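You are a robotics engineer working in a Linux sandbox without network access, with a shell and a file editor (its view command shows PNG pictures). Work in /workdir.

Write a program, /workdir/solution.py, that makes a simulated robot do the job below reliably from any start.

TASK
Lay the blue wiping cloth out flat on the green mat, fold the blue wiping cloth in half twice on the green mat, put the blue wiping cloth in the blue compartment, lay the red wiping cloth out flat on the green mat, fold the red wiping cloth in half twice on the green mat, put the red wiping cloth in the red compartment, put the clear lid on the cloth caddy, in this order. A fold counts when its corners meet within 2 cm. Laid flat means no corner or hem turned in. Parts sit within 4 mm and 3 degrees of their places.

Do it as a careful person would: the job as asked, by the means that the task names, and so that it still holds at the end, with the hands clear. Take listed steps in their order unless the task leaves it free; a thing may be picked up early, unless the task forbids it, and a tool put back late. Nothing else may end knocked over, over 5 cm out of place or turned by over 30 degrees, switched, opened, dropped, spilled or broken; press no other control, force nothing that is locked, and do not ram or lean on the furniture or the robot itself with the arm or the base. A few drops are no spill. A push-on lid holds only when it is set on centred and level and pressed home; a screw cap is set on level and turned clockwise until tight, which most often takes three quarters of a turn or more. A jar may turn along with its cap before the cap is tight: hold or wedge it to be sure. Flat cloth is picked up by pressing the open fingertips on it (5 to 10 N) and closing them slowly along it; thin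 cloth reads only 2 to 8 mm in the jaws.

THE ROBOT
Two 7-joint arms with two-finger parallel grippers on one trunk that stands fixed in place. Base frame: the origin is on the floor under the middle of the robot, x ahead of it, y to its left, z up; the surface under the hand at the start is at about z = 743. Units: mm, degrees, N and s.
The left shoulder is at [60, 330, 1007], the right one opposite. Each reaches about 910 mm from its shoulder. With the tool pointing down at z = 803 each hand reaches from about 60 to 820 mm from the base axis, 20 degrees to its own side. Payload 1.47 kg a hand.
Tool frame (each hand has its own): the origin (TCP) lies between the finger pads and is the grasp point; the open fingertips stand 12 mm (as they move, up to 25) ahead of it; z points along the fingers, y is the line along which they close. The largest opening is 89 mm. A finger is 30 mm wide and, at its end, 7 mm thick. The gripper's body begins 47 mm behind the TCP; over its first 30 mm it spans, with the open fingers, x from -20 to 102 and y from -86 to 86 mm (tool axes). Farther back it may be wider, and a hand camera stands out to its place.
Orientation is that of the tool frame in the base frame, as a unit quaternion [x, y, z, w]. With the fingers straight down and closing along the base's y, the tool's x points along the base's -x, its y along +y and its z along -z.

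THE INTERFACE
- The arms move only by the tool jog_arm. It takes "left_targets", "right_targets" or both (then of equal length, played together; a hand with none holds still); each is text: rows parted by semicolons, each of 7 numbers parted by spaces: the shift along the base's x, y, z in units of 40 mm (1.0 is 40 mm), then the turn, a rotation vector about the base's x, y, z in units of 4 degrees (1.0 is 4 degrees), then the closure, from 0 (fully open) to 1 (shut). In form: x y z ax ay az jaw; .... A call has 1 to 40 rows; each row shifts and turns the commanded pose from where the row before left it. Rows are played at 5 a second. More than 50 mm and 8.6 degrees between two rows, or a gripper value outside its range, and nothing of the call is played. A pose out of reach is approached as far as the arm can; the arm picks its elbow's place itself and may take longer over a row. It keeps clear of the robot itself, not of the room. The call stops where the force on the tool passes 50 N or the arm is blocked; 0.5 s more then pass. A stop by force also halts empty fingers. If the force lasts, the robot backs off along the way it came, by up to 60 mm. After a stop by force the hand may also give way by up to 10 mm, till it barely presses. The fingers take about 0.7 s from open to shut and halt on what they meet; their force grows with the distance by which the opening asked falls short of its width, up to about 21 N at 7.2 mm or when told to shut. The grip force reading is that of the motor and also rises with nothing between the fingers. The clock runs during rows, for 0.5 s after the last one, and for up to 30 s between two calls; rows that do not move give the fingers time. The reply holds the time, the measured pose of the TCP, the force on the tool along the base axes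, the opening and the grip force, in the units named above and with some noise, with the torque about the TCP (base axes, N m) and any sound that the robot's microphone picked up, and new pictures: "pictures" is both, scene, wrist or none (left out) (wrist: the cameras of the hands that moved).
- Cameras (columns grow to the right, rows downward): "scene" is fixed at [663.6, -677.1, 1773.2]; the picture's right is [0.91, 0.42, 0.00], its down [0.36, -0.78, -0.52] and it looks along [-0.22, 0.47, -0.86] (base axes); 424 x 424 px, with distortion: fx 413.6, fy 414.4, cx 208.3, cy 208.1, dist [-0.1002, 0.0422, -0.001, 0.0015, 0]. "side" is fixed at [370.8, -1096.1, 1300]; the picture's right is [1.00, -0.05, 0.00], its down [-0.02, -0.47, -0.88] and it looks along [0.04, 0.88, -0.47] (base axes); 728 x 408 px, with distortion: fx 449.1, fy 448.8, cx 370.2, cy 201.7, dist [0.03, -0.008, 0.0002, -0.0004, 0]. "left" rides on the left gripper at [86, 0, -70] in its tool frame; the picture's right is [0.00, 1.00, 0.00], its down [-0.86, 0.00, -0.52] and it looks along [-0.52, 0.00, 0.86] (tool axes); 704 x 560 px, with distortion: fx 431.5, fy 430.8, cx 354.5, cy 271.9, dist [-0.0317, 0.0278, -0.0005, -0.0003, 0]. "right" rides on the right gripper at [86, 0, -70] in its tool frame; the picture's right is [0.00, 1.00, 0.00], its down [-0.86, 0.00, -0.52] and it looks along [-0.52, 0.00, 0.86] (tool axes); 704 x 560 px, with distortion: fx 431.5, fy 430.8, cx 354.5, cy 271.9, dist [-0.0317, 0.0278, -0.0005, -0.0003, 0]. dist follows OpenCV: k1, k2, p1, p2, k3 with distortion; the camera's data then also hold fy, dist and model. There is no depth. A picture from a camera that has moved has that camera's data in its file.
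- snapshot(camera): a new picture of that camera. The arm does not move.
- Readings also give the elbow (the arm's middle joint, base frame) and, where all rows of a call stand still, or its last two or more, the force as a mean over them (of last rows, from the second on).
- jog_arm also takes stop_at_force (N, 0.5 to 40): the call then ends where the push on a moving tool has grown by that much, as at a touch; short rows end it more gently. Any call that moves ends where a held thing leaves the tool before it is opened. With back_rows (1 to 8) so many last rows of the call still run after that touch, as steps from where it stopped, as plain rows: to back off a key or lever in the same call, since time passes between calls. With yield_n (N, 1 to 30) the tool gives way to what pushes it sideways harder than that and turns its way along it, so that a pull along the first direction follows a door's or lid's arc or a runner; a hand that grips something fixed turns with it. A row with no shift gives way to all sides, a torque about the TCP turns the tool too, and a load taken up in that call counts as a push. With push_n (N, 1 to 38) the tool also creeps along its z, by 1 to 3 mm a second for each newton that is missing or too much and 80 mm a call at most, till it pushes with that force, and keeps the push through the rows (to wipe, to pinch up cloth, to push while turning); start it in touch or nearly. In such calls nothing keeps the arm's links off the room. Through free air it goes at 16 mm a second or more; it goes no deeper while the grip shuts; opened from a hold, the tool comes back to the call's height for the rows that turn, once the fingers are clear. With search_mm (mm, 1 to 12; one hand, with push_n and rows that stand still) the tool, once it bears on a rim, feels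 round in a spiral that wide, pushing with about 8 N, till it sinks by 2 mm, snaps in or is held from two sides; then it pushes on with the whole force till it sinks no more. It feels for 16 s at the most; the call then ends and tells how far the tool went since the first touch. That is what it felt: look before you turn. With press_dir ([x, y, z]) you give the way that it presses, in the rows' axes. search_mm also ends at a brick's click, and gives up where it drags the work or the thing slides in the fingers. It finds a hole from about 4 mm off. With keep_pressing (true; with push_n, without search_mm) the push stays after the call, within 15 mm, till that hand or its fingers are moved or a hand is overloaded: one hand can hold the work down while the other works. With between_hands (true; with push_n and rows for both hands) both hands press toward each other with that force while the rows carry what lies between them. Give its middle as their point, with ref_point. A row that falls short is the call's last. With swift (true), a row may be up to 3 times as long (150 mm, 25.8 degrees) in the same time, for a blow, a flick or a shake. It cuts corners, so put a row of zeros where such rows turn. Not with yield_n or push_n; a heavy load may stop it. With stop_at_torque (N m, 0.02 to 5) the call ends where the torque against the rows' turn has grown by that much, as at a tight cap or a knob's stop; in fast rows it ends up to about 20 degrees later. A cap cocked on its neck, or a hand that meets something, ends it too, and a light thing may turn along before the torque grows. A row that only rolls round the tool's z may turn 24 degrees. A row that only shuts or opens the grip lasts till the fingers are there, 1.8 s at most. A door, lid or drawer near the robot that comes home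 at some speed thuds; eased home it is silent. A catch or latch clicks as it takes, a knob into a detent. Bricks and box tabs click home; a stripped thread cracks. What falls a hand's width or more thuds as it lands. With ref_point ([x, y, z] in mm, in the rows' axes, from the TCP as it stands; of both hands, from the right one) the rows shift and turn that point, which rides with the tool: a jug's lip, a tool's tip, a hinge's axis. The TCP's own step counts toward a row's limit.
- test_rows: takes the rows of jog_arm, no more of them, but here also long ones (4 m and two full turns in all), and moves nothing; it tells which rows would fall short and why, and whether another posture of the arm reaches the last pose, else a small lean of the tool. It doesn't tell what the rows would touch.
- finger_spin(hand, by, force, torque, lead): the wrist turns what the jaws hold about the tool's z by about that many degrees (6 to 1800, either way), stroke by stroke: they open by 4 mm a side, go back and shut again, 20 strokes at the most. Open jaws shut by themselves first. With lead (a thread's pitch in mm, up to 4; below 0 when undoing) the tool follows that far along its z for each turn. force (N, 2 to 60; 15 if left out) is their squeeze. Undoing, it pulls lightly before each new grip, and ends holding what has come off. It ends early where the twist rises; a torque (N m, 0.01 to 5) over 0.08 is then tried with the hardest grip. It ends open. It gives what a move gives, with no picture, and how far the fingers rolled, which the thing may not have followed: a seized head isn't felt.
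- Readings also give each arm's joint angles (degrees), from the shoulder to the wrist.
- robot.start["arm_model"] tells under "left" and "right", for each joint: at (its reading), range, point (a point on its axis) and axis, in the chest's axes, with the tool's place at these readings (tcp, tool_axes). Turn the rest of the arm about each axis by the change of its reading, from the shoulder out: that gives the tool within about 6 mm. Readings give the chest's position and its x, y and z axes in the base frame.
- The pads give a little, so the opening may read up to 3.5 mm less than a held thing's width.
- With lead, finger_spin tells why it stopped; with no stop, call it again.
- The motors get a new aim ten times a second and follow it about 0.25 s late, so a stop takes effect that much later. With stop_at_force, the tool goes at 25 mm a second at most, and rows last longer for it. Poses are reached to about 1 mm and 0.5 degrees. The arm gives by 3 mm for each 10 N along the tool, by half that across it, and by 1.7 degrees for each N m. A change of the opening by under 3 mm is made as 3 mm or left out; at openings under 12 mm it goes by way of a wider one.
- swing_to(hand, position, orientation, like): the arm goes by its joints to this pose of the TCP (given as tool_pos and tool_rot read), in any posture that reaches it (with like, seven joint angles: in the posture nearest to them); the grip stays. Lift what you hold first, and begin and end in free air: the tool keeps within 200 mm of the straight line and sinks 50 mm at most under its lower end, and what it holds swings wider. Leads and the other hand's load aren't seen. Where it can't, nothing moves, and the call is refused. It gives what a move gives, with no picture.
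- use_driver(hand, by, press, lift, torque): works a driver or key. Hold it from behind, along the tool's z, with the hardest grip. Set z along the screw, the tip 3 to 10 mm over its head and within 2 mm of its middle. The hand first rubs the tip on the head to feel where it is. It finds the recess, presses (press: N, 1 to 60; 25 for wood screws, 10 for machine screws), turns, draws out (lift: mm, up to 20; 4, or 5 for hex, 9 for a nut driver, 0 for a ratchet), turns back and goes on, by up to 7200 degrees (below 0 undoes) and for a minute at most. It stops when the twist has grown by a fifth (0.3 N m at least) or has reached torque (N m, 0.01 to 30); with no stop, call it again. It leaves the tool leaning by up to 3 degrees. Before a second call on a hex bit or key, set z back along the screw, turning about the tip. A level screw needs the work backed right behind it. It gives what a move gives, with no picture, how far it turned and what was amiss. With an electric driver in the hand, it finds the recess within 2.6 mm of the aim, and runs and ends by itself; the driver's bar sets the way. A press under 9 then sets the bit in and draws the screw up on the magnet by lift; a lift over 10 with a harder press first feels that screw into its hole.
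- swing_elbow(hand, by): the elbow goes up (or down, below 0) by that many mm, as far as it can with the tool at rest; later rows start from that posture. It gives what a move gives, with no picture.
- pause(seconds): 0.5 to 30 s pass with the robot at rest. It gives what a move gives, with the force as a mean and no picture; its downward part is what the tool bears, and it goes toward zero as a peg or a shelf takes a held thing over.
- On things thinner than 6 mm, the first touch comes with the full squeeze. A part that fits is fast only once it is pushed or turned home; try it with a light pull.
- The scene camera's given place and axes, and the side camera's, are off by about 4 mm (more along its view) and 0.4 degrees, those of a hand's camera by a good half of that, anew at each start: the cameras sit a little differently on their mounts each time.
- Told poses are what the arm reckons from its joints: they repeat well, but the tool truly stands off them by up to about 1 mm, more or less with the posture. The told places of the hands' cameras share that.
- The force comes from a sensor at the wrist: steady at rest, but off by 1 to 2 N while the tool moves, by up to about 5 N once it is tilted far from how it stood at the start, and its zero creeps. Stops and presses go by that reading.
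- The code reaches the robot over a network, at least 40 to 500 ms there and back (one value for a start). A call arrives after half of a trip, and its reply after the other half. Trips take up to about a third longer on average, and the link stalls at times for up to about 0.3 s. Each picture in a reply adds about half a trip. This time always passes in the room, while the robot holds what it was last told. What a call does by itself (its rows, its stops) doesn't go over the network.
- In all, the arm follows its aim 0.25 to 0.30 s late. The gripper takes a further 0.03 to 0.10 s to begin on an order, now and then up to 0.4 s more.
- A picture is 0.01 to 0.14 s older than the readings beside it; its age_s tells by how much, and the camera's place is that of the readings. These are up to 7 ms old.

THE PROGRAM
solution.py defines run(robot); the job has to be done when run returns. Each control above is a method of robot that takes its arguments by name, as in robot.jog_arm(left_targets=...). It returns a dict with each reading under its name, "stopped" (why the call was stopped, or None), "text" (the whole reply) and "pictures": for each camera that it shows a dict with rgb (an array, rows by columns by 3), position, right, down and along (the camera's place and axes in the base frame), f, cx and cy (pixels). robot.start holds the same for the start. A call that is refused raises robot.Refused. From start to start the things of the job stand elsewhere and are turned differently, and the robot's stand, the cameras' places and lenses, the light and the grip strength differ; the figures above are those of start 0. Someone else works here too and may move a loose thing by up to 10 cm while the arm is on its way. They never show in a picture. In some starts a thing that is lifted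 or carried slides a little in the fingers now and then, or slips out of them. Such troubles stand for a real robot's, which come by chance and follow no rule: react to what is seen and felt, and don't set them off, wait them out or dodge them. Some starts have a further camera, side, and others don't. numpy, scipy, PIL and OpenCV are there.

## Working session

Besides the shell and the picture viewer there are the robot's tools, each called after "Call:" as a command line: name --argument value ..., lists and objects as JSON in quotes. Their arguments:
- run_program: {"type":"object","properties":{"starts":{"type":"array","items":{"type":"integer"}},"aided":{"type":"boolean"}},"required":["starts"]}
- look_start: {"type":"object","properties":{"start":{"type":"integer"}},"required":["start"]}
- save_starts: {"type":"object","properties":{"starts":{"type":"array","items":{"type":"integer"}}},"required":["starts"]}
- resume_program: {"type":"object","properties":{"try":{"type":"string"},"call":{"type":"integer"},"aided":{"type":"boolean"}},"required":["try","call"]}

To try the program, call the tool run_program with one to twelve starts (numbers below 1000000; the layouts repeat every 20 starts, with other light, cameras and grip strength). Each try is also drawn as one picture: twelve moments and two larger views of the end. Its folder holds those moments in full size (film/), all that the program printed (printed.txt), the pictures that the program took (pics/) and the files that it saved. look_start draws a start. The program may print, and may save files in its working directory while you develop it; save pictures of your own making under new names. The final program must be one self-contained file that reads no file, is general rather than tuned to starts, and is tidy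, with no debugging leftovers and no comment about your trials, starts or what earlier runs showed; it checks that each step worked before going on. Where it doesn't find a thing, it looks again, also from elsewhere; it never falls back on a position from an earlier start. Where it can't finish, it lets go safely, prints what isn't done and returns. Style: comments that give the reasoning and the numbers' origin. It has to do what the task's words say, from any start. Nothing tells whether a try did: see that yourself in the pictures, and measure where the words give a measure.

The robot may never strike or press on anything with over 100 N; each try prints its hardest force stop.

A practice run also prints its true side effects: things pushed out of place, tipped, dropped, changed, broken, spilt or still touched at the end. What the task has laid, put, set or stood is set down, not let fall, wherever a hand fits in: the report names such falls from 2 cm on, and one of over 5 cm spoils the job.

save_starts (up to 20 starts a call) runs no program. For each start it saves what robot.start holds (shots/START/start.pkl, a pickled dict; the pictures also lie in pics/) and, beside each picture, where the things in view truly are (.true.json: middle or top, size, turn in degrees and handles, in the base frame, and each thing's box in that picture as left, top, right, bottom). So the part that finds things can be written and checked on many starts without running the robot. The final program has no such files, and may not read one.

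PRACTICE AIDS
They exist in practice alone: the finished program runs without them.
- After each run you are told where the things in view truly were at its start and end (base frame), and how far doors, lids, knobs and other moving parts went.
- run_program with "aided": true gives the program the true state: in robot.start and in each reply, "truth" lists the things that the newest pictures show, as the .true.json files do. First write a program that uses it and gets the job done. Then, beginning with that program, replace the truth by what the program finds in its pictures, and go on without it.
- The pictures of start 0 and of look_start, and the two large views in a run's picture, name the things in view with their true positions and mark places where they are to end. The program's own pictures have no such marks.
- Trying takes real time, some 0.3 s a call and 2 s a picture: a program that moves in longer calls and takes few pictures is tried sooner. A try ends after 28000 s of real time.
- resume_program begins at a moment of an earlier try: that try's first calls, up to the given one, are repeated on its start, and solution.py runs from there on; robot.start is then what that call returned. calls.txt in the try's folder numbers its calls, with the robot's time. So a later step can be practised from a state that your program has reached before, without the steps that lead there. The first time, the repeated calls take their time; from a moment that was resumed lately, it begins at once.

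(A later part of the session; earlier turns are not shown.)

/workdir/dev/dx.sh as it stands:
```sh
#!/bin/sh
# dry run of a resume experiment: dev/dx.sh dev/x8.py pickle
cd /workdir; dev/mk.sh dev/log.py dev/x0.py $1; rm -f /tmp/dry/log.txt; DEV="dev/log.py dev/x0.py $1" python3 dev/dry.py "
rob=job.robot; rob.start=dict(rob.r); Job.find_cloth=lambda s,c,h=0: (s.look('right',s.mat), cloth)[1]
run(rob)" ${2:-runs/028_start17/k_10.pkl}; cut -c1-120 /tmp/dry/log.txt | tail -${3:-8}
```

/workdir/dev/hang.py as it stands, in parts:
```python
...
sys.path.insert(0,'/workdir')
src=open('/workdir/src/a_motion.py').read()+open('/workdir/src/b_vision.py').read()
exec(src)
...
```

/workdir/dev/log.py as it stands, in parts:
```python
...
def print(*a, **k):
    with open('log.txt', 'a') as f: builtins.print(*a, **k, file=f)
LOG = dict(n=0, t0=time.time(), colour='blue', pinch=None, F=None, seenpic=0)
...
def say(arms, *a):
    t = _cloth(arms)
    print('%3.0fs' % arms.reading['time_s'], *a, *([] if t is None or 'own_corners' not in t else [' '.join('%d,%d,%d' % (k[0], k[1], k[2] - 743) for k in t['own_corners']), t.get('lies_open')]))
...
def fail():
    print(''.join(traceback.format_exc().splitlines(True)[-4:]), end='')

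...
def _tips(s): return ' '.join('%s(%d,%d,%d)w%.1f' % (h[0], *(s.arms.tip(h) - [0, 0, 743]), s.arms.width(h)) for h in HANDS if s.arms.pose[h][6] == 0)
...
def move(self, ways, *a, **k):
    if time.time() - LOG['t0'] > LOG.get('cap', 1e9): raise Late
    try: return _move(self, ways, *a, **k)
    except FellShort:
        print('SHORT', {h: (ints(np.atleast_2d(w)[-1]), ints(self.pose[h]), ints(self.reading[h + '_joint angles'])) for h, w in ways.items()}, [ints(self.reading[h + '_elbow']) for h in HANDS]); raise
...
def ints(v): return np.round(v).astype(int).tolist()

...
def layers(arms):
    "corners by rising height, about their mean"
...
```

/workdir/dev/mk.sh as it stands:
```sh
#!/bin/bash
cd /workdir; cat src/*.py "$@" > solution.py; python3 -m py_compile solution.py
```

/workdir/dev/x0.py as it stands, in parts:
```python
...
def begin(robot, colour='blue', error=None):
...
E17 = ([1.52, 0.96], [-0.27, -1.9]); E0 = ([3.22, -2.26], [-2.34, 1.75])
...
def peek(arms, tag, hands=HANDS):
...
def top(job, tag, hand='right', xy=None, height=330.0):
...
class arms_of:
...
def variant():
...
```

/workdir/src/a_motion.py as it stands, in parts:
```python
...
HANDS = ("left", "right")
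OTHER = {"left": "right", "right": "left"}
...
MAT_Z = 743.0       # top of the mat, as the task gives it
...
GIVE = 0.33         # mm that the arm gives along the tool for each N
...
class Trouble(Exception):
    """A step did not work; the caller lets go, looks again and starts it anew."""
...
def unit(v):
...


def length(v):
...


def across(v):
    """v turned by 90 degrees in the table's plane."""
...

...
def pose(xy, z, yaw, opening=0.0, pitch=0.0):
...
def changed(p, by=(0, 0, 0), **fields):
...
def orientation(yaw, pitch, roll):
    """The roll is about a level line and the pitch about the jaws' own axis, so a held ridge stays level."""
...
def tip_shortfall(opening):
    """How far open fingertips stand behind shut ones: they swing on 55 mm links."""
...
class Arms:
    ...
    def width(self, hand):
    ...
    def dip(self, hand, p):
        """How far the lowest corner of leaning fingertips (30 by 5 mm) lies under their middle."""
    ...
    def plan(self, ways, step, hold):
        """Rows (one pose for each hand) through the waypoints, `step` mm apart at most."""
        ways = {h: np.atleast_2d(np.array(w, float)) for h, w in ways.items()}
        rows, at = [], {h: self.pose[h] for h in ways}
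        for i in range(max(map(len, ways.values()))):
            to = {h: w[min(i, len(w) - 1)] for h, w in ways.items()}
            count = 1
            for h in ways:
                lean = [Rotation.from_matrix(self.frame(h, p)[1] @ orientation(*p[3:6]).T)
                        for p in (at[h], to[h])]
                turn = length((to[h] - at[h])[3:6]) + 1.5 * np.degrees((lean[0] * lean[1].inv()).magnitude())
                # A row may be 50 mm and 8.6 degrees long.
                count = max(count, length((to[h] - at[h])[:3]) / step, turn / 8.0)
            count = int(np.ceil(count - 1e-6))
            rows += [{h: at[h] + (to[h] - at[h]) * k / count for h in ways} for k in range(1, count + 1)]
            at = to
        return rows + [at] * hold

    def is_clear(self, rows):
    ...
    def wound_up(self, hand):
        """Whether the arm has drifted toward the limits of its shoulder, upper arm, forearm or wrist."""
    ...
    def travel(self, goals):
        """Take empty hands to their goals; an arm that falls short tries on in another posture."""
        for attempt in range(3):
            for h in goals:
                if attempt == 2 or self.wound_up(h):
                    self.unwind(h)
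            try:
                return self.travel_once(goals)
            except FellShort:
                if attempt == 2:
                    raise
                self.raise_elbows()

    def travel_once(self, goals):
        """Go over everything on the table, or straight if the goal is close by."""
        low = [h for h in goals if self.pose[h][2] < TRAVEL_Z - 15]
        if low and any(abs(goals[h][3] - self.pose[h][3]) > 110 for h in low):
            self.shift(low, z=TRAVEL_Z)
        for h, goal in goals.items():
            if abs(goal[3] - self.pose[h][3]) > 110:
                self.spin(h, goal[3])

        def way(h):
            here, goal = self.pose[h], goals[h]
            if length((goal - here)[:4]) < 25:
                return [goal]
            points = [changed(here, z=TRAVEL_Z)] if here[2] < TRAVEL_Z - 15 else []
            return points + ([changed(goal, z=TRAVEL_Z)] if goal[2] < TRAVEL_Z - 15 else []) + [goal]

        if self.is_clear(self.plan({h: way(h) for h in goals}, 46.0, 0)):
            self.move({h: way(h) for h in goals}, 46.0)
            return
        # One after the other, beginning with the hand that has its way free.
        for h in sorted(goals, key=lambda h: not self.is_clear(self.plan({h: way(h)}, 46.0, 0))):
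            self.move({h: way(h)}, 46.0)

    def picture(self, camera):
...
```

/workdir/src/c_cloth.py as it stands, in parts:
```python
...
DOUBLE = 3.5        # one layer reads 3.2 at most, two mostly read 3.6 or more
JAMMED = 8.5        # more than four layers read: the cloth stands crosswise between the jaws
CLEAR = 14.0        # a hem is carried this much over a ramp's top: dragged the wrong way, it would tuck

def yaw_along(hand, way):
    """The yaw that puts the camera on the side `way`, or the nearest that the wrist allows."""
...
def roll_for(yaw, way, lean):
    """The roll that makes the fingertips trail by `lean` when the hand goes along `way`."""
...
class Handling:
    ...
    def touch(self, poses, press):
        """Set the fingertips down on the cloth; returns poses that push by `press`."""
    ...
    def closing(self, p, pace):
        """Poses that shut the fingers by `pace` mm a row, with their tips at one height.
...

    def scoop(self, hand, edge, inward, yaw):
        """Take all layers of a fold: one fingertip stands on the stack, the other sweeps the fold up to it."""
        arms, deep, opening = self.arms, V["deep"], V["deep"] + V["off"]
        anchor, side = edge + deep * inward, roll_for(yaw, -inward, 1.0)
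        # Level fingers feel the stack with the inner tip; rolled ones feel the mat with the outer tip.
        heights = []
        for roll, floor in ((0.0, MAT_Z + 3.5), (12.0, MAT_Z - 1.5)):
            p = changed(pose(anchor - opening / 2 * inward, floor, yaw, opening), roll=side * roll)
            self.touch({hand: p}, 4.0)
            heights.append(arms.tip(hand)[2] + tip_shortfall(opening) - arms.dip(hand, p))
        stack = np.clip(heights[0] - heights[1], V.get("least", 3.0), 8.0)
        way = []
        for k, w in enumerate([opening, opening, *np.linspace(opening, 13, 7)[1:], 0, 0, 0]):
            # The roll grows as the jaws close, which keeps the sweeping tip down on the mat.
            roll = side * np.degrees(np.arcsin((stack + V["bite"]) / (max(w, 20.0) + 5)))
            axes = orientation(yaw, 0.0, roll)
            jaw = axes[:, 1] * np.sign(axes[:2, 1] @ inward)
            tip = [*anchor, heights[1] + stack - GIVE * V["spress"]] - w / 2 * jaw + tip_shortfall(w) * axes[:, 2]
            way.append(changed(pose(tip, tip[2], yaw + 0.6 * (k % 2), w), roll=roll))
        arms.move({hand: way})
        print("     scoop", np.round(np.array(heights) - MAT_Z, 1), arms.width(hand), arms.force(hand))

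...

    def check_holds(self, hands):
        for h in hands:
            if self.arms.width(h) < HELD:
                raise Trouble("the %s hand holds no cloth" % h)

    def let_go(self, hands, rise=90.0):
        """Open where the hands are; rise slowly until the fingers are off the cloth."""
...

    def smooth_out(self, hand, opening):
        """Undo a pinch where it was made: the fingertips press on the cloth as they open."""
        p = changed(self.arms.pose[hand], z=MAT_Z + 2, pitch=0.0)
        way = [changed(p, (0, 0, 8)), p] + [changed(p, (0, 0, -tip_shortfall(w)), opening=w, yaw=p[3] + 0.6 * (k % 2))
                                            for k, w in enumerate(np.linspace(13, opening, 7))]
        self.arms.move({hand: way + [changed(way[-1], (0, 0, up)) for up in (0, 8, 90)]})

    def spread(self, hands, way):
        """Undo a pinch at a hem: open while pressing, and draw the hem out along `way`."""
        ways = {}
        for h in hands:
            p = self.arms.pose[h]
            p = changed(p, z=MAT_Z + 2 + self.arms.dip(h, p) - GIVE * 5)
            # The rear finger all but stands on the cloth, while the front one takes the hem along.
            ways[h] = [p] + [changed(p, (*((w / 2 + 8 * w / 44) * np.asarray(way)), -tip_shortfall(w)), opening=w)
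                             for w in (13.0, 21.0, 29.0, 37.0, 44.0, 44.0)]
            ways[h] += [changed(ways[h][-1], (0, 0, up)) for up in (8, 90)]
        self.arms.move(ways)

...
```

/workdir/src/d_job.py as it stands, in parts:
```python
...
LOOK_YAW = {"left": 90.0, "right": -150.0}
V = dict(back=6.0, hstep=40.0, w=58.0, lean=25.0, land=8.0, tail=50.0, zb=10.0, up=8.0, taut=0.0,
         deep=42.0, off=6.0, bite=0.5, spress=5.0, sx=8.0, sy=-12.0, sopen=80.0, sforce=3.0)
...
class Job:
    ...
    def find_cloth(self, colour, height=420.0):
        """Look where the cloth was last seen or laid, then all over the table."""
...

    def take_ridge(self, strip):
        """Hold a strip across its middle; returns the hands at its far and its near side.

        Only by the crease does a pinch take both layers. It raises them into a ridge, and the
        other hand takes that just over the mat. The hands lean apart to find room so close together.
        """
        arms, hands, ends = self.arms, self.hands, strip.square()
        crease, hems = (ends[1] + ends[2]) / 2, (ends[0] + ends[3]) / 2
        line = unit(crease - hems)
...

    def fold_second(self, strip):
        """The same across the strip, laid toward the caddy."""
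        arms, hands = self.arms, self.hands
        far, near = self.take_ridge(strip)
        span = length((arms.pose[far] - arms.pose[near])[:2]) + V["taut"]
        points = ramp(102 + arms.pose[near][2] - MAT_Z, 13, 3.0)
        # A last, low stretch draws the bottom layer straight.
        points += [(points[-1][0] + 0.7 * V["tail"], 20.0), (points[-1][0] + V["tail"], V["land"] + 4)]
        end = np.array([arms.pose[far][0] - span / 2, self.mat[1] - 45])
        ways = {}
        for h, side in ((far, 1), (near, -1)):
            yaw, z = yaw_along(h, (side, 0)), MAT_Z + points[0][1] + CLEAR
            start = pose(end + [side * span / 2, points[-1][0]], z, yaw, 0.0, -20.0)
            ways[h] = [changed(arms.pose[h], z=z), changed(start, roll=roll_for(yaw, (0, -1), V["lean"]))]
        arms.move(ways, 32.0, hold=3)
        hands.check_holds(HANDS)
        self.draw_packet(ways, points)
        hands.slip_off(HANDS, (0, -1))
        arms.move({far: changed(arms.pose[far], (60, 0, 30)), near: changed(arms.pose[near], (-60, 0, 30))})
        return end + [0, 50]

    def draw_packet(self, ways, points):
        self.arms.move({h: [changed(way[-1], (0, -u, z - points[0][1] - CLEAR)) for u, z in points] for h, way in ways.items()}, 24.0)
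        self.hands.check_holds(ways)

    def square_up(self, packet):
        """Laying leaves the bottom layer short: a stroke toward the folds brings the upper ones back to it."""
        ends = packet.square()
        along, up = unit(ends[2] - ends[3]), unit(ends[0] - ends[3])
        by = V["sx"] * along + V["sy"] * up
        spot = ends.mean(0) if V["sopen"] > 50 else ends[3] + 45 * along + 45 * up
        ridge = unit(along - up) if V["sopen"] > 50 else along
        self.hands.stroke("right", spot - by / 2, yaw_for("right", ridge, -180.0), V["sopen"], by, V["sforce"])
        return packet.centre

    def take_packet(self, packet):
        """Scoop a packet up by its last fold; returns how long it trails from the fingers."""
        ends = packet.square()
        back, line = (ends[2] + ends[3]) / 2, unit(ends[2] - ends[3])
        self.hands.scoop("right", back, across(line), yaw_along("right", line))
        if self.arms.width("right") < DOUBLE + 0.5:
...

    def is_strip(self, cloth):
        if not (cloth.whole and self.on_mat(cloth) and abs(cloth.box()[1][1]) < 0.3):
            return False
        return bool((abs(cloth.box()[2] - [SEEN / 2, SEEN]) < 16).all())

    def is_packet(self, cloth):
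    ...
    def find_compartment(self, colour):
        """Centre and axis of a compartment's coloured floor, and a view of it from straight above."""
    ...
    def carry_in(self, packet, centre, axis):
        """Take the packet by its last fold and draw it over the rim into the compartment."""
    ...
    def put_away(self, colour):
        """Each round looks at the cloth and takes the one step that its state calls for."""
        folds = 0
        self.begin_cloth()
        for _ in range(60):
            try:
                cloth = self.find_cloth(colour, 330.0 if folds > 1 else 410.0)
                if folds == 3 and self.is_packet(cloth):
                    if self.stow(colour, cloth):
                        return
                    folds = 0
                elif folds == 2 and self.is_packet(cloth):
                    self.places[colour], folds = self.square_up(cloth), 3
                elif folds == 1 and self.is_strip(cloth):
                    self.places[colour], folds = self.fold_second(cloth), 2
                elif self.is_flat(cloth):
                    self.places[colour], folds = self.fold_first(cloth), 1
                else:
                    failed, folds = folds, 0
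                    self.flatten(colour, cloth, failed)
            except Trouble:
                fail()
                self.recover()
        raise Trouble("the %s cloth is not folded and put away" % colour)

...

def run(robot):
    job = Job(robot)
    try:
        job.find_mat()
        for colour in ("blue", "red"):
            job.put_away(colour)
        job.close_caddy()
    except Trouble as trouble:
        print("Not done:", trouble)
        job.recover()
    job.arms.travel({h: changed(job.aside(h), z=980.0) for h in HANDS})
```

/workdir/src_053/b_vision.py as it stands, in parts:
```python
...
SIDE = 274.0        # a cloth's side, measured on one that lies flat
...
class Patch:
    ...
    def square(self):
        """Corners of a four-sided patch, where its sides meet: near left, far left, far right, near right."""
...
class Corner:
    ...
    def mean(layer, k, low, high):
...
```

```bash
cd /workdir && cat runs/064_start17/log.txt
```

```text
clock 13:24:49
VARIANT deep=47
147s pic 1 right 388,-51,6 385,-51,1 384,222,1 384,221,3 0.5
     seen sides [134, 275, 137, 269] cut 5 dent 3 skew -4 area 0.479 at [454, 87] +0
147s strip [[384, 222], [521, 225], [523, -49], [386, -51]] 388,-51,6 385,-51,1 384,222,1 384,221,3 0.5
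     heights [{'left': np.float64(1.4)}, {'left': np.float64(-0.4)}]
161s    part [[0, -2, 6]] 395,-52,6 393,-54,1 385,218,1 385,217,3 0.49
163s scooped l(456,-5,1)w4.1 407,-38,7 418,-44,1 386,218,1 386,217,3 0.44
164s held l(454,-3,9)w4.1 405,-36,18 416,-41,10 386,219,1 386,218,3 0.44
168s low l(452,159,43)w3.7 392,141,55 412,123,47 386,219,1 386,218,3 0.24
169s laid l(452,178,8)w3.7 391,171,18 404,148,8 390,229,1 390,228,3 0.24
171s off  389,167,20 406,141,7 389,229,1 389,228,3 0.24
175s pic 2 left 389,167,20 406,141,7 389,229,1 389,228,3 0.24
175s end SPREAD 90 [[0, 1, -2], [17, -26, -13]] 389,167,20 406,141,7 389,229,1 389,228,3 0.24
```

View /workdir/runs/064_start17/crops.png

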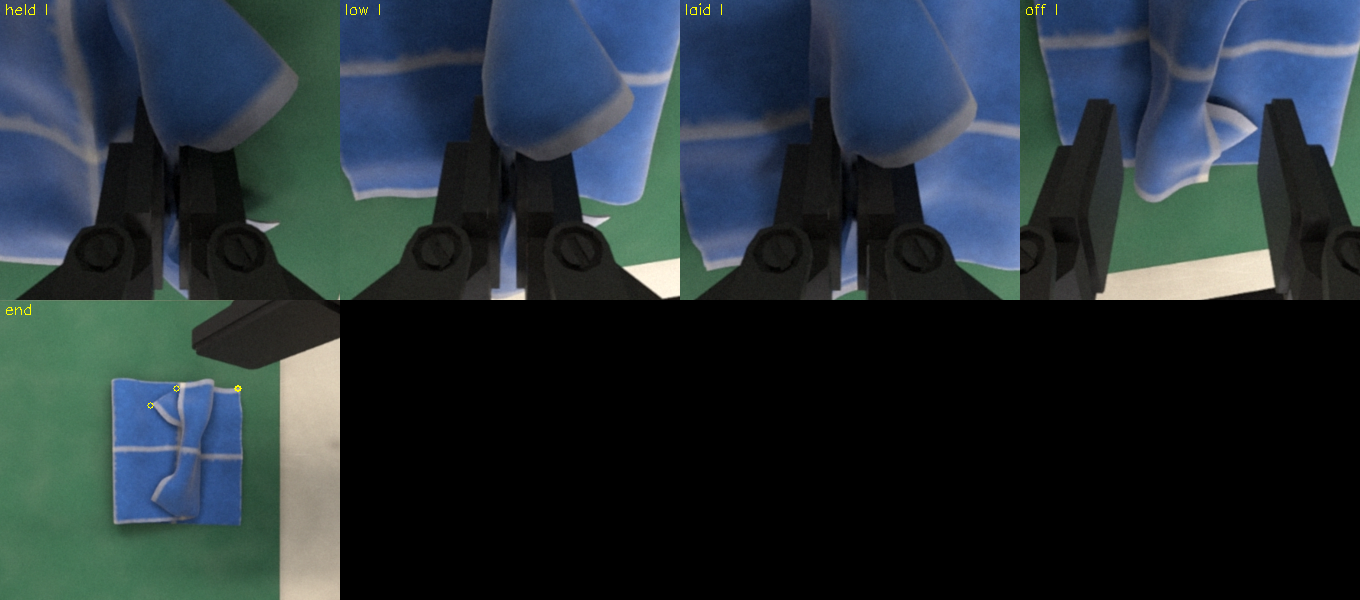

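```bash
cd /workdir
cp -r src src_064
python3 - <<'E'
s=open('src/c_cloth.py').read()
a=s.index("    def scoop(self"); b=s.index("    def check_holds")
s=s[:a]+'''    def scoop(self, holds, inward, deep, layers, press):
        """Take all layers at an edge: one fingertip stands on them, the other sweeps the edge up to it.

        `holds` gives each hand's point on the edge, yaw and pitch.
        """
        arms, opening, heights = self.arms, deep + 5, []
        side = {h: roll_for(yaw, -inward, 1.0) for h, (_, yaw, _) in holds.items()}
        # Level fingers feel the stack with the inner tip; rolled ones feel the mat with the outer tip.
        for roll, floor in ((0.0, layers * LAYER - 1), (np.degrees((layers * LAYER + 5) / opening), -1.5)):
            poses = {h: changed(pose(edge + (deep - opening / 2) * inward, MAT_Z + floor, yaw, opening, pitch),
                                roll=side[h] * roll) for h, (edge, yaw, pitch) in holds.items()}
            self.touch(poses, 4.0)
            heights.append({h: arms.tip(h)[2] + tip_shortfall(opening) - arms.dip(h, p) for h, p in poses.items()})
        ways = {h: [] for h in holds}
        for h, (edge, yaw, pitch) in holds.items():
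            stack = np.clip(heights[0][h] - heights[1][h], 0.65 * layers * LAYER, 8.0)
            for k, w in enumerate([opening, opening, *np.linspace(opening, 13, int(opening / 6))[1:], 0, 0, 0]):
                # The roll grows as the jaws close, which keeps the sweeping tip down on the mat.
                roll = side[h] * np.degrees(np.arcsin((stack + V["bite"]) / (max(w, 20.0) + 5)))
                axes = orientation(yaw, pitch, roll)
                jaw = axes[:, 1] * np.sign(axes[:2, 1] @ inward)
                z = heights[1][h] + stack + 15 * abs(axes[2, 0]) - GIVE * press
                tip = [*(edge + deep * inward), z] - w / 2 * jaw + tip_shortfall(w) * axes[:, 2]
                ways[h].append(changed(pose(tip, tip[2], yaw + 0.6 * (k % 2), w, pitch), roll=roll))
        arms.move({h: way + [changed(way[-1], (0, 0, 12), roll=0.0)] * 2 for h, way in ways.items()})
        print("     scoop", [np.round([q[h] - MAT_Z for q in heights], 1) for h in holds], [arms.width(h) for h in holds])

    def turn_over(self, goals, land, lean):
        """Carry a held end in an arc to the goals (place, yaw), leaning by `lean` toward them.

        The arc is a fifth flatter than a half circle: a taut cloth would draw its bottom along.
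        """
        arms, ways = self.arms, {}
        for h, (goal, yaw) in goals.items():
            p, way = arms.pose[h], goal - arms.pose[h][:2]
            ways[h] = []
            for part, rise in ((0.1, 0.33), (0.25, 0.6), (0.42, 0.76), (0.58, 0.76), (0.75, 0.6), (0.9, 0.36),
                               (0.99, 0.14), (1.0, 0.0)):
                to = pose(p[:2] + part * way, MAT_Z + land + rise * length(way) / 2, p[3] + part * (yaw - p[3]), 0.0, p[4])
                to[5] = p[5] + min(1.0, 2 * part) * (roll_for(yaw, way, lean) - p[5])
                ways[h].append(changed(to, (0, 0, arms.dip(h, to))))
        arms.move(ways, 26.0, hold=1)

    def drop_end(self, way):
        """Open and rise, so that the end in the jaws falls over forward."""
        arms = self.arms
        arms.move({h: [changed(p, (*(u * way), up), opening=w, yaw=p[3] + 0.6 * (k % 2)) for k, (u, up, w) in
                       enumerate(((0, 1, 13), (0, 2, 22), (1, 8, 22), (3, 20, 22), (4, 40, 40), (4, 40, 60)))]
                   for h, p in arms.pose.items()})

'''+s[b:]
s=s.replace("CLEAR = 14.0 ","LAYER = 1.15        # a layer's share of a stack's height\nCLEAR = 14.0 ")
a=s.index("    def smooth_out("); b=s.index("    def spread(")
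s=s[:a]+s[b:]
open('src/c_cloth.py','w').write(s)

s=open('src/d_job.py').read()
a=s.index("    def take_ridge(self"); b=s.index("    def is_strip(")
s=s[:a]+'''    def fold_second(self, strip):
        """Turn the strip's right end over onto its left end, which stays where it lies.

        Only a scoop takes both layers, and it leaves a kink that makes the last 15 mm stand up.
        So the end is first turned over a short way and taken anew by that flap. Going back
        bends the kink out, and then the fold is made.
        """
        arms, hands, ends = self.arms, self.hands, strip.square()
        first, last = unit(ends[2] - ends[3]), unit(ends[1] - ends[0])
        inward = unit(ends[0] - ends[3] + ends[1] - ends[2])
        # The far side goes to the hand whose shoulder is nearer. The hands lean apart to find room.
        far, near = HANDS if self.mat[1] > 20 else HANDS[::-1]
        start = {near: ends[3] + 19 * first, far: ends[2] - 18 * first}
        goal = {h: ends[0] + (19 + length(start[h] - start[near])) * last for h in HANDS}
        yaws = {near: yaw_along(near, -first), far: yaw_along(far, first)}
        hands.scoop({h: (start[h], yaws[h], -17.0) for h in HANDS}, inward, V["deep"], 2, 10.0)
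        hands.check_holds(HANDS)
        hands.turn_over({h: (start[h] + (V["deep"] + V["short"]) * inward, yaws[h]) for h in HANDS}, 7.0, 10.0)
        hands.drop_end(inward)
        flap = {h: pose(start[h] + (V["deep"] + V["short"] + V["ahead"]) * inward, MAT_Z + V["zr"] + 4.4, yaws[h], 60.0, -17.0)
                for h in HANDS}
        arms.move({h: [changed(p, (0, 0, 34)), changed(p, (0, 0, 8)), p, *hands.closing(p, 12.0)] for h, p in flap.items()})
        hands.check_holds(HANDS)
        hands.turn_over({h: (start[h] + V["pull"] * inward, yaws[h]) for h in HANDS}, 2.0, -V["bend"])
        hands.turn_over({near: (goal[near] - V["flap"] * inward, yaw_along(near, -last)),
                         far: (goal[far] - V["flap"] * inward, yaw_along(far, last))}, V["land"], V["lean"])
        hands.check_holds(HANDS)
        hands.drop_end(inward)
        arms.move({far: changed(arms.pose[far], (60, 0, 30)), near: changed(arms.pose[near], (-60, 0, 30))})
        return ends.mean(0) + SIDE / 4 * inward

    def take_packet(self, packet):
        """Scoop a packet up by its last fold; returns how long it trails from the fingers."""
        ends = packet.square()
        back, line = (ends[2] + ends[3]) / 2, unit(ends[2] - ends[3])
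        self.hands.scoop({"right": (back, yaw_along("right", line), 0.0)}, across(line), 42.0, 4, 7.0)
        if self.arms.width("right") < DOUBLE + 0.5:
            self.hands.let_go(["right"])
            raise Trouble("the fingers hold only a part of the packet")
        return length((ends[0] + ends[1]) / 2 - back) - 37

'''+s[b:]
a=s.index("V = dict("); b=s.index("FAR = ")
s=s[:a]+'V = dict(back=6.0, hstep=40.0, deep=47.0, bite=0.15, short=100.0, ahead=26.0, zr=6.0, pull=15.0, bend=20.0, flap=18.0, land=8.0, lean=20.0)\n'+s[b:]
s=s.replace('''                if folds == 3 and self.is_packet(cloth):''','''                if folds == 2 and self.is_packet(cloth):''').replace('''                elif folds == 2 and self.is_packet(cloth):
                    self.places[colour], folds = self.square_up(cloth), 3
''','')
open('src/d_job.py','w').write(s)
open('dev/x13.py','w').write('''
def run(robot):
    job, arms, hands = begin(robot, error=E17); variant()
    near = 'right' if job.mat[1] > 20 else 'left'
    def after(name, pics):
        f = getattr(hands, name)
        def g(*a, **k):
            r = f(*a, **k)
            peek(arms, name, pics) if pics and LOG.get('peek', 1) else say(arms, name, _tips(arms_of(arms)))
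            return r
        setattr(hands, name, g)
    after('scoop', []); after('turn_over', [near]); after('drop_end', [OTHER[near]]); after('check_holds', [])
    try:
        strip = job.find_cloth('blue'); say(arms, 'strip', ints(strip.square()))
        place = job.fold_second(strip)
        packet = top(job, 'end', xy=place)
        if V.get('stow', 1) and spread(arms) < 24:
            centre, axis, _ = job.find_compartment('blue'); job.carry_in(packet, centre, axis); top(job, 'in', xy=centre)
    except Exception: fail()
''')
E
cat dev/log.py | head -80; echo "deep=47" > dev/queue.txt; dev/dx.sh dev/x13.py runs/028_start17/k_10.pkl 16
```

```text
# ---- dev logging (not part of the final program)
import pickle, time, traceback, builtins
def print(*a, **k):
    with open('log.txt', 'a') as f: builtins.print(*a, **k, file=f)
LOG = dict(n=0, t0=time.time(), colour='blue', pinch=None, F=None, seenpic=0)
def _thing(arms, name):
    return next((t for t in (arms.reading.get('truth') or []) if t['name'] == name), None)
def _cloth(arms):
    return _thing(arms, LOG['colour'] + ' wiping cloth')
def say(arms, *a):
    t = _cloth(arms)
    print('%3.0fs' % arms.reading['time_s'], *a, *([] if t is None or 'own_corners' not in t else [' '.join('%d,%d,%d' % (k[0], k[1], k[2] - 743) for k in t['own_corners']), t.get('lies_open')]))
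_picture = Arms.picture
def picture(self, camera):
    shot = _picture(self, camera); LOG['n'] += 1
    pickle.dump((shot, _cloth(self), {h: self.tip(h) for h in HANDS}, LOG['colour'], self.reading.get('truth')), open('k_%02d.pkl' % LOG['n'], 'wb'))
    say(self, 'pic', LOG['n'], camera)
    return shot
Arms.picture = picture
_pinch = Handling.pinch
def pinch(self, holds, *a, **k):
    LOG['pinch'] = holds
    pickle.dump(holds, open('p_%02d.pkl' % LOG['n'], 'wb'))
    try: _pinch(self, holds, *a, **k)
    finally: print('     pinch', *['%s %s y%.0f w%.1f' % (h[0], np.round(v[0]).astype(int).tolist(), v[1], self.arms.width(h)) for h, v in holds.items()], 'F', LOG.get('F'))
Handling.pinch = pinch
_touch = Handling.touch
def touch(self, holds, *a, **k):
    r = _touch(self, holds, *a, **k); LOG['F'] = [(float(self.arms.force(h)[2]), round(float(self.arms.tip(h)[2]) - 743, 1)) for h in holds]; return r
Handling.touch = touch

def fail():
    print(''.join(traceback.format_exc().splitlines(True)[-4:]), end='')

_init = Arms.__init__
def init(self, robot):
    class R:
        def __getattr__(_, name):
            f = getattr(robot, name)
            if name not in ('jog_arm', 'swing_elbow'): return f
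            def g(**k):
                t = time.time(); r = f(**k)
                open('times.txt', 'a').write('%s %.1f sim %.1f real %.1f %s\n' % (name, r['time_s'], r['time_s'] - self.reading['time_s'], time.time() - t, r['stopped'] or ''))
                return r
            return g
    _init(self, R())
Arms.__init__ = init
print('clock', time.strftime('%H:%M:%S'))

def shape(tag, cloth):
    q = cloth.square()
    print('     %s box %s area %.3f short %s' % (tag, cloth.box()[2].round(), cloth.area / SIDE ** 2, [int(np.linalg.norm(cloth.outline - k, axis=1).min()) for k in q]))

import os, random, itertools
def own(arms):
    t = _cloth(arms)
    return None if t is None or 'own_corners' not in t else np.array(t['own_corners'], float)
def pairs(arms):
    "lower minus upper, for the best pairing"
    k = own(arms)
    if k is None: return []
    best = min((((0, 1), (2, 3)), ((0, 3), (1, 2))), key=lambda q: sum(length(k[a] - k[b]) for a, b in q))
    best = sorted(best, key=lambda ab: -k[list(ab), 1].mean())
    return [(k[a] - k[b]) * (1 if k[a][2] < k[b][2] else -1) for a, b in best]
def spread(arms):
    k = own(arms)
    return 999 if k is None else max(length(a - b) for a, b in itertools.combinations(k, 2))
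def meas(c):
    s, (cut, dent) = c.sides(), c.flaws()
    return 'sides %s cut %.0f dent %.0f skew %.0f area %.3f at %s %+.0f' % (s.round().astype(int).tolist(), cut, dent, c.skew(), c.area / SEEN ** 2, c.centre.round().astype(int).tolist(), np.degrees(np.arcsin(c.box()[1][1])))
def traced(cls, name, after=None):
    f = getattr(cls, name)
    def g(self, *a, **k):
        if after is None: say(self.arms, '>>', name)
        r = f(self, *a, **k)
        if after: after(self, name, r)
        return r
    setattr(cls, name, g)
clock 13:29:10Traceback (most recent call last):
  File "/workdir/dev/dry.py", line 6, in <module>
    _src = ''.join(open(f).read() for f in os.environ['DEV'].split()); os.chdir('/tmp/dry'); _print = print; exec(_src); _dprint = print
                                                                                                             ~~~~^^^^^^
  File "<string>", line 115, in <module>
AttributeError: type object 'Job' has no attribute 'draw_packet'. Did you mean: 'take_packet'?
```

```bash
cd /workdir && sed -n 78,140p dev/log.py; cat dev/t10.py
```

```text
        if after: after(self, name, r)
        return r
    setattr(cls, name, g)
for n in ('unfurl', 'fold_first', 'fold_second', 'carry_in', 'take_back', 'recover'): traced(Job, n)
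traced(Job, 'find_cloth', lambda s, n, r: print('     seen', meas(r)))
traced(Job, 'lay_by_hem', lambda s, n, r: say(s.arms, '<< lay_by_hem'))
traced(Job, 'hem_holds', lambda s, n, r: print('     hem way', r and r[1:]))
def _tips(s): return ' '.join('%s(%d,%d,%d)w%.1f' % (h[0], *(s.arms.tip(h) - [0, 0, 743]), s.arms.width(h)) for h in HANDS if s.arms.pose[h][6] == 0)
_lay = Handling.lay
def lay(self, *a, **k):
    say(self.arms, '   hang', _tips(self)); _lay(self, *a, **k); say(self.arms, '   laid', _tips(self))
Handling.lay = lay
_move = Arms.move
class Late(BaseException): pass
def move(self, ways, *a, **k):
    if time.time() - LOG['t0'] > LOG.get('cap', 1e9): raise Late
    try: return _move(self, ways, *a, **k)
    except FellShort:
        print('SHORT', {h: (ints(np.atleast_2d(w)[-1]), ints(self.pose[h]), ints(self.reading[h + '_joint angles'])) for h, w in ways.items()}, [ints(self.reading[h + '_elbow']) for h in HANDS]); raise
Arms.move = move
def vary(**choices):
    V.update({k: random.choice(v) for k, v in choices.items()})
    return ' '.join('%s=%g' % (k, V[k]) for k in choices)
def ints(v): return np.round(v).astype(int).tolist()

import json
REC = {}
def rec(kind, **k):
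    with open('rec.jsonl', 'a') as f: f.write(json.dumps(dict(kind=kind, **k), default=lambda o: np.round(o, 1).tolist()) + '\n')
def snap(arms, tag):
    REC[tag] = dict(k=own(arms), tips={h: [*arms.tip(h), arms.width(h)] for h in HANDS if arms.pose[h][6] == 0}, t=arms.reading['time_s'], open=(_cloth(arms) or {}).get('lies_open'))
def lay(self, hands, way, points, **k):
    arms = self.arms
    say(arms, '   hang', _tips(self)); snap(arms, 'hang'); REC['pinch'] = LOG['pinch']; REC['F'] = LOG['F']
    _lay(self, hands, way, points, **k); say(arms, '   laid', _tips(self)); snap(arms, 'laid')
Handling.lay = lay

_dp = Job.draw_packet
def draw_packet(self, ways, points):
    say(self.arms, '   hang', _tips(self)); snap(self.arms, 'hang'); REC['pinch'] = LOG['pinch']; REC['F'] = LOG['F']
    _dp(self, ways, points); say(self.arms, '   laid', _tips(self)); snap(self.arms, 'laid')
Job.draw_packet = draw_packet
def layers(arms):
    "corners by rising height, about their mean"
    k = own(arms); k = k[np.argsort(k[:, 2], kind='stable')]
    return ints(k - k.mean(0))
# batch harness: real loop, truth gates, every step recorded
LOG['arms'] = None
_fc = Job.find_cloth
def find_cloth(self, *a, **k):
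    c = _fc(self, *a, **k); LOG['seenpic'] = LOG['n']
    if LOG.get('pending'):
        kind, d = LOG.pop('pending'); rec(kind, pic=LOG['n'], colour=LOG['colour'], **d)
        if kind in ('f2', 'shear'): print('R', kind, d['v'], '%.0f' % spread(self.arms), layers(self.arms) if own(self.arms) is not None else '')
        if kind == 'f1': print('R', kind, d['v'], [ints(q) for q in pairs(self.arms)])
        if kind == 'hem': print('R', kind, d['v'], 'way', d['way'], d['before']['open'], '->', d['after']['open'], 'flat' if self.is_flat(c) else '')
    return c
Job.find_cloth = find_cloth
def stepped(name, kind, **choices):
    f = getattr(Job, name)
    def g(self, *a):
        v = vary(**choices); REC.clear(); snap(self.arms, 'before'); n = LOG['seenpic']
        r = f(self, *a); snap(self.arms, 'after')
        LOG['pending'] = kind, dict(V=dict(V), v=v, pic0=n, way=a[1] if kind == 'hem' else 0, **REC)
        return r
    setattr(Job, name, g)
stepped('lay_by_hem', 'hem', back=[0, 8])
stepped('fold_first', 'f1')
stepped('fold_second', 'f2', lean=[10, 30], zb=[9, 14], up=[0, 12], w=[50, 58])
stepped('square_up', 'shear', sopen=[80, 0], sx=[8, 12], sy=[-10, -16])
stepped('unfurl', 'unfurl')
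traced(Job, 'square_up')
_strip, _packet = Job.is_strip, Job.is_packet
Job.is_strip = lambda s, c: _strip(s, c) and max(map(length, pairs(s.arms)), default=0) < 26
Job.is_packet = lambda s, c: c.whole and (abs(c.box()[2] - SEEN / 2) < 45).all() and spread(s.arms) < 70
_tp = Job.take_packet
def take_packet(self, packet):
    REC.clear(); REC['v'] = vary(deep=[36, 42], spress=[4, 7], bite=[0, 1]); snap(self.arms, 'before'); REC['pic0'] = LOG['seenpic']
    print('     take', REC['v'])
    try: return _tp(self, packet)
    except Trouble:
        LOG['scoops'] = LOG.get('scoops', 0) + 1
        if LOG['scoops'] > 4: raise Late
        raise
    finally: snap(self.arms, 'hang')
Job.take_packet = take_packet
def is_stowed(self, colour, centre, axis, before):
    n = LOG['n']; self.look("right", centre, 330.0); snap(self.arms, 'after')
    rec('stow', V=V, picb=n, pic=LOG['n'], centre=centre, axis=axis, colour=colour, **REC)
    print('R stow', '%.0f' % spread(self.arms), layers(self.arms), ints(own(self.arms).mean(0)[:2] - centre), ints(np.array(_cloth(self.arms)['centre'][:2]) - centre))
    LOG['stows'] = LOG.get('stows', 0) + 1
    return colour == 'blue'
Job.is_stowed = is_stowed
_bc = Job.begin_cloth
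def begin_cloth(self):
    _bc(self); self.near_misses = 2
Job.begin_cloth = begin_cloth
def run(robot):
    job = Job(robot); arms = LOG['arms'] = job.arms; random.seed(os.urandom(8)); print(os.getcwd())
    LOG['cap'] = 3000
    try:
        job.find_mat(); print('mat', job.mat.round(1), _thing(arms, 'green mat')['top'], arms.camera_error)
        for c in ('blue', 'red'):
            LOG['colour'] = c; job.put_away(c)
    except Late: print('LATE')
    except Exception: fail()
    print('real %.0f' % (time.time() - LOG['t0']))
```

```bash
cd /workdir && python3 - <<'E'
s=open('dev/log.py').read()
a=s.index("_dp = Job.draw_packet"); b=s.index("def layers(arms)")
open('dev/log.py','w').write(s[:a]+s[b:])
E
echo "deep=47" > dev/queue.txt; dev/dx.sh dev/x13.py runs/028_start17/k_10.pkl 16
```

```text
uns/028_start17/k_10.pkl ok 0s
VARIANT deep=47
  5s pic 2 right 388,-51,6 385,-51,1 384,222,1 384,221,3 0.5
  5s strip [[384, 223], [521, 226], [523, -49], [387, -51]] 388,-51,6 385,-51,1 384,222,1 384,221,3 0.5
  5s >> fold_second 388,-51,6 385,-51,1 384,222,1 384,221,3 0.5
     scoop [array([ 2.1, -2.2]), array([ 2.1, -2.2])] [2.0, 2.0]
 22s scoop l(504,-2,14)w2.0 r(405,-3,14)w2.0 388,-51,6 385,-51,1 384,222,1 384,221,3 0.5
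 22s check_holds l(504,-2,14)w2.0 r(405,-3,14)w2.0 388,-51,6 385,-51,1 384,222,1 384,221,3 0.5
 25s turn_over l(504,97,12)w2.0 r(404,96,12)w2.0 388,-51,6 385,-51,1 384,222,1 384,221,3 0.5
 26s drop_end  388,-51,6 385,-51,1 384,222,1 384,221,3 0.5
 30s check_holds l(504,123,13)w2.0 r(402,122,13)w2.0 388,-51,6 385,-51,1 384,222,1 384,221,3 0.5
 33s turn_over l(505,-34,7)w2.0 r(405,-35,7)w2.0 388,-51,6 385,-51,1 384,222,1 384,221,3 0.5
 37s turn_over l(503,207,13)w2.0 r(403,204,13)w2.0 388,-51,6 385,-51,1 384,222,1 384,221,3 0.5
 37s check_holds l(503,207,13)w2.0 r(403,204,13)w2.0 388,-51,6 385,-51,1 384,222,1 384,221,3 0.5
 39s drop_end  388,-51,6 385,-51,1 384,222,1 384,221,3 0.5
 45s pic 3 right 388,-51,6 385,-51,1 384,222,1 384,221,3 0.5
 45s end SPREAD 273 [[0, 1, -2], [-3, 0, -5]] 388,-51,6 385,-51,1 384,222,1 384,221,3 0.5
```

Call:
resume_program --try "028_start17" --call 57 --aided true

```text
start 17: the program ran to its end; ended at 159 s after 9 calls; force stops 0; side effects: none; picture: runs/065_start17/film.png
truly, at the start (base frame, mm): blue wiping cloth middle [405.0, 321.0, 760.0], its own corners [[373.0, 414.0, 741.0], [381.0, 323.0, 741.0], [357.0, 247.0, 753.0], [505.0, 359.0, 742.0]], 28% lying open; green mat top [489.0, 95.0, 743.0], turned -90.0 degrees; blue compartment top [394.0, -210.0, 744.0], turned -90.0 degrees; red wiping cloth middle [690.0, 369.0, 758.0], its own corners [[601.0, 394.0, 756.0], [668.0, 355.0, 741.0], [662.0, 307.0, 744.0], [713.0, 466.0, 741.0]], 24% lying open; red compartment top [575.0, -210.0, 744.0], turned -90.0 degrees; clear lid middle [540.0, -446.0, 758.0], turned 99.0 degrees; cloth caddy middle [484.0, -210.0, 765.0], turned -90.0 degrees
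truly, at the end (base frame, mm): blue wiping cloth middle [449.0, 86.0, 745.0], its own corners [[388.0, -51.0, 749.0], [385.0, -51.0, 744.0], [384.0, 222.0, 744.0], [384.0, 221.0, 746.0]], 50% lying open; green mat top [489.0, 95.0, 743.0], turned -90.0 degrees; blue compartment top [394.0, -210.0, 744.0], turned -90.0 degrees; red wiping cloth middle [690.0, 369.0, 758.0], its own corners [[601.0, 394.0, 756.0], [668.0, 355.0, 741.0], [662.0, 307.0, 744.0], [713.0, 466.0, 741.0]], 24% lying open; red compartment top [575.0, -210.0, 744.0], turned -90.0 degrees; clear lid middle [540.0, -446.0, 758.0], turned 99.0 degrees; cloth caddy middle [484.0, -210.0, 765.0], turned -90.0 degrees
```

```bash
cd /workdir && cat runs/065_start17/log.txt
```

```text
clock 13:29:55
VARIANT deep=47
147s pic 1 right 388,-51,6 385,-51,1 384,222,1 384,221,3 0.5
     seen sides [134, 275, 137, 269] cut 5 dent 3 skew -4 area 0.479 at [454, 87] +0
147s strip [[384, 222], [521, 225], [523, -49], [386, -51]] 388,-51,6 385,-51,1 384,222,1 384,221,3 0.5
147s >> fold_second 388,-51,6 385,-51,1 384,222,1 384,221,3 0.5
SHORT {'right': ([405, -30, 762, 1, -17, 0, 52], [426, 36, 979, -105, 17, 0, 52], [-11, -5, 51, 119, 17, 52, -44])} [[333, 303, 1123], [77, -292, 1302]]
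SHORT {'left': ([505, -29, 762, 181, -17, 0, 52], [505, -29, 762, 181, -17, 0, 52], [-4, 62, 59, 82, -39, 76, 58]), 'right': ([405, -30, 762, 1, -17, 0, 52], [426, 35, 978, -104, 17, 0, 52], [-11, -5, 51, 119, 17, 52, -45])} [[333, 303, 1123], [77, -292, 1302]]
                ~~~~~^^^^^^^^^^^^^^^^^^^^^
  File "solution.py", line 218, in move
    raise Trouble("the hands would touch each other")
<run_path>.Trouble: the hands would touch each other
```

View /workdir/runs/065_start17/crops.png

```text
The path /workdir/runs/065_start17/crops.png does not exist. Please provide a valid path.
```

```bash
cd /workdir && python3 - <<'E'
s=open('src/a_motion.py').read()
s=s.replace('''            for h in goals:
                if attempt == 2 or self.wound_up(h):
''','''            # The upper hand goes first: it is in the other's way up.
            for h in sorted(goals, key=lambda h: -self.pose[h][2]):
                if attempt == 2 or self.wound_up(h):
''')
a=s.index("        if self.is_clear(self.plan({h: way(h) for h in goals}, 46.0, 0)):"); b=s.index("    def picture(self")
s=s[:a]+'''        def is_free(first):
            rows = self.plan({first: way(first)}, 46.0, 0)
            return self.is_clear(rows + [{**rows[-1], **row} for row in self.plan({OTHER[first]: way(OTHER[first])}, 46.0, 0)])

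        if len(goals) == 1 or self.is_clear(self.plan({h: way(h) for h in goals}, 46.0, 0)):
            self.move({h: way(h) for h in goals}, 46.0)
            return
        # One after the other. The hand that is nearer to its goal begins, or the other arm would get under it.
        for h in sorted(goals, key=lambda h: (not is_free(h), length((goals[h] - self.pose[h])[:2]))):
            self.move({h: way(h)}, 46.0)

'''+s[b:]
s=s.replace('''        return rows + [at] * hold
''','''        return rows + [at] * hold
''')
open('src/a_motion.py','w').write(s)
E
grep -n "count = 1" -B3 -A12 src/a_motion.py | head -40; echo "deep=47" > dev/queue.txt; dev/dx.sh dev/x13.py runs/028_start17/k_10.pkl 3
```

```text
177-        rows, at = [], {h: self.pose[h] for h in ways}
178-        for i in range(max(map(len, ways.values()))):
179-            to = {h: w[min(i, len(w) - 1)] for h, w in ways.items()}
180:            count = 1
181-            for h in ways:
182-                lean = [Rotation.from_matrix(self.frame(h, p)[1] @ orientation(*p[3:6]).T)
183-                        for p in (at[h], to[h])]
184-                turn = length((to[h] - at[h])[3:6]) + 1.5 * np.degrees((lean[0] * lean[1].inv()).magnitude())
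185-                # A row may be 50 mm and 8.6 degrees long.
186-                count = max(count, length((to[h] - at[h])[:3]) / step, turn / 8.0)
187-            count = int(np.ceil(count - 1e-6))
188-            rows += [{h: at[h] + (to[h] - at[h]) * k / count for h in ways} for k in range(1, count + 1)]
189-            at = to
190-        return rows + [at] * hold
191-
192-    def is_clear(self, rows):
uns/028_start17/k_10.pkl ok 0s
 39s drop_end  388,-51,6 385,-51,1 384,222,1 384,221,3 0.5
 45s pic 3 right 388,-51,6 385,-51,1 384,222,1 384,221,3 0.5
 45s end SPREAD 273 [[0, 1, -2], [-3, 0, -5]] 388,-51,6 385,-51,1 384,222,1 384,221,3 0.5
```

Call:
resume_program --try "028_start17" --call 57 --aided true

```text
start 17: the program ran to its end; ended at 174 s after 15 calls; force stops 0; side effects: wiper blue is still touched; picture: runs/066_start17/film.png
truly, at the start (base frame, mm): blue wiping cloth middle [405.0, 321.0, 760.0], its own corners [[373.0, 414.0, 741.0], [381.0, 323.0, 741.0], [357.0, 247.0, 753.0], [505.0, 359.0, 742.0]], 28% lying open; green mat top [489.0, 95.0, 743.0], turned -90.0 degrees; blue compartment top [394.0, -210.0, 744.0], turned -90.0 degrees; red wiping cloth middle [690.0, 369.0, 758.0], its own corners [[601.0, 394.0, 756.0], [668.0, 355.0, 741.0], [662.0, 307.0, 744.0], [713.0, 466.0, 741.0]], 24% lying open; red compartment top [575.0, -210.0, 744.0], turned -90.0 degrees; clear lid middle [540.0, -446.0, 758.0], turned 99.0 degrees; cloth caddy middle [484.0, -210.0, 765.0], turned -90.0 degrees
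truly, at the end (base frame, mm): blue wiping cloth middle [449.0, 121.0, 748.0], its own corners [[389.0, 122.0, 771.0], [392.0, 121.0, 768.0], [383.0, 219.0, 744.0], [383.0, 218.0, 746.0]], 31% lying open; green mat top [489.0, 95.0, 743.0], turned -90.0 degrees; blue compartment top [394.0, -210.0, 744.0], turned -90.0 degrees; red wiping cloth middle [690.0, 369.0, 758.0], its own corners [[601.0, 394.0, 756.0], [668.0, 355.0, 741.0], [662.0, 307.0, 744.0], [713.0, 466.0, 741.0]], 24% lying open; red compartment top [575.0, -210.0, 744.0], turned -90.0 degrees; clear lid middle [540.0, -446.0, 758.0], turned 99.0 degrees; cloth caddy middle [484.0, -210.0, 765.0], turned -90.0 degrees
```

```bash
cd /workdir && cat runs/066_start17/log.txt
```

```text
clock 13:31:31
VARIANT deep=47
147s pic 1 right 388,-51,6 385,-51,1 384,222,1 384,221,3 0.5
     seen sides [135, 275, 137, 269] cut 5 dent 3 skew -5 area 0.480 at [454, 87] +0
147s strip [[384, 222], [521, 225], [523, -49], [387, -51]] 388,-51,6 385,-51,1 384,222,1 384,221,3 0.5
147s >> fold_second 388,-51,6 385,-51,1 384,222,1 384,221,3 0.5
     scoop [array([ 1. , -0.3]), array([ 2.1, -0.2])] [8.5, 8.2]
166s scoop l(504,-1,13)w8.5 r(406,-3,15)w8.2 389,-7,14 389,-8,11 384,220,1 384,219,3 0.42
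166s check_holds l(504,-1,13)w8.5 r(406,-3,15)w8.2 389,-7,14 389,-8,11 384,220,1 384,219,3 0.42
169s turn_over l(503,97,12)w8.5 r(405,96,13)w6.1 389,93,12 389,92,8 384,220,1 384,219,3 0.31
171s drop_end  387,120,21 391,108,23 384,220,1 384,219,3 0.31
    r = f(*a, **k)
  File "solution.py", line 834, in check_holds
    raise Trouble("the %s hand holds no cloth" % h)
<run_path>.Trouble: the left hand holds no cloth
```

View /workdir/runs/066_start17/crops.png

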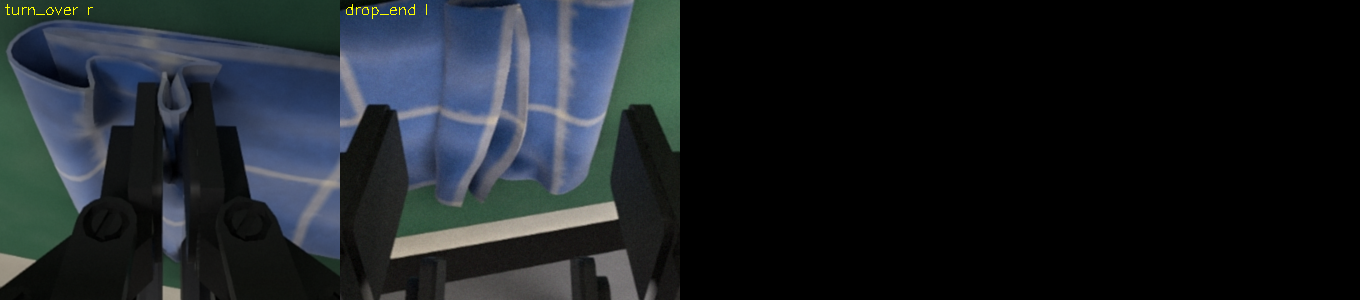

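```bash
cd /workdir && tail -5 runs/066_start17/calls.txt | cut -c1-400; ls runs/066_start17/film runs/066_start17/pics | tail -30
```

```text
68 169.0 s jog_arm
69 169.2 s snapshot
70 171.1 s jog_arm
71 171.2 s snapshot
72 174.4 s jog_arm
runs/066_start17/film:
00_146s.png
01_146s.png
02_157s.png
03_157s.png
04_157s.png
05_157s.png
06_167s.png
07_167s.png
08_167s.png
09_167s.png
10_174s.png
11_174s.png

runs/066_start17/pics:
078_right.json
078_right.png
080_right.json
080_right.png
092_right.json
092_right.png
094_left.json
094_left.png
```

```bash
cd /workdir && python3 -c "
from PIL import Image
a=Image.open('runs/066_start17/film.png'); print(a.size)
b=Image.open('runs/066_start17/pics/094_left.png').crop((100,150,620,560)); c=Image.open('runs/066_start17/film/11_174s.png'); print(c.size)
w,h=a.size; a=a.crop((0,int(h*0.55),w,h)); a.thumbnail((1100,600))
o=Image.new('RGB',(1100,a.size[1]+410)); o.paste(a,(0,0)); o.paste(b,(0,a.size[1])); c.thumbnail((570,410)); o.paste(c,(525,a.size[1])); o.save('t.png')"
```

```text
(1280, 1000)
(640, 400)
```

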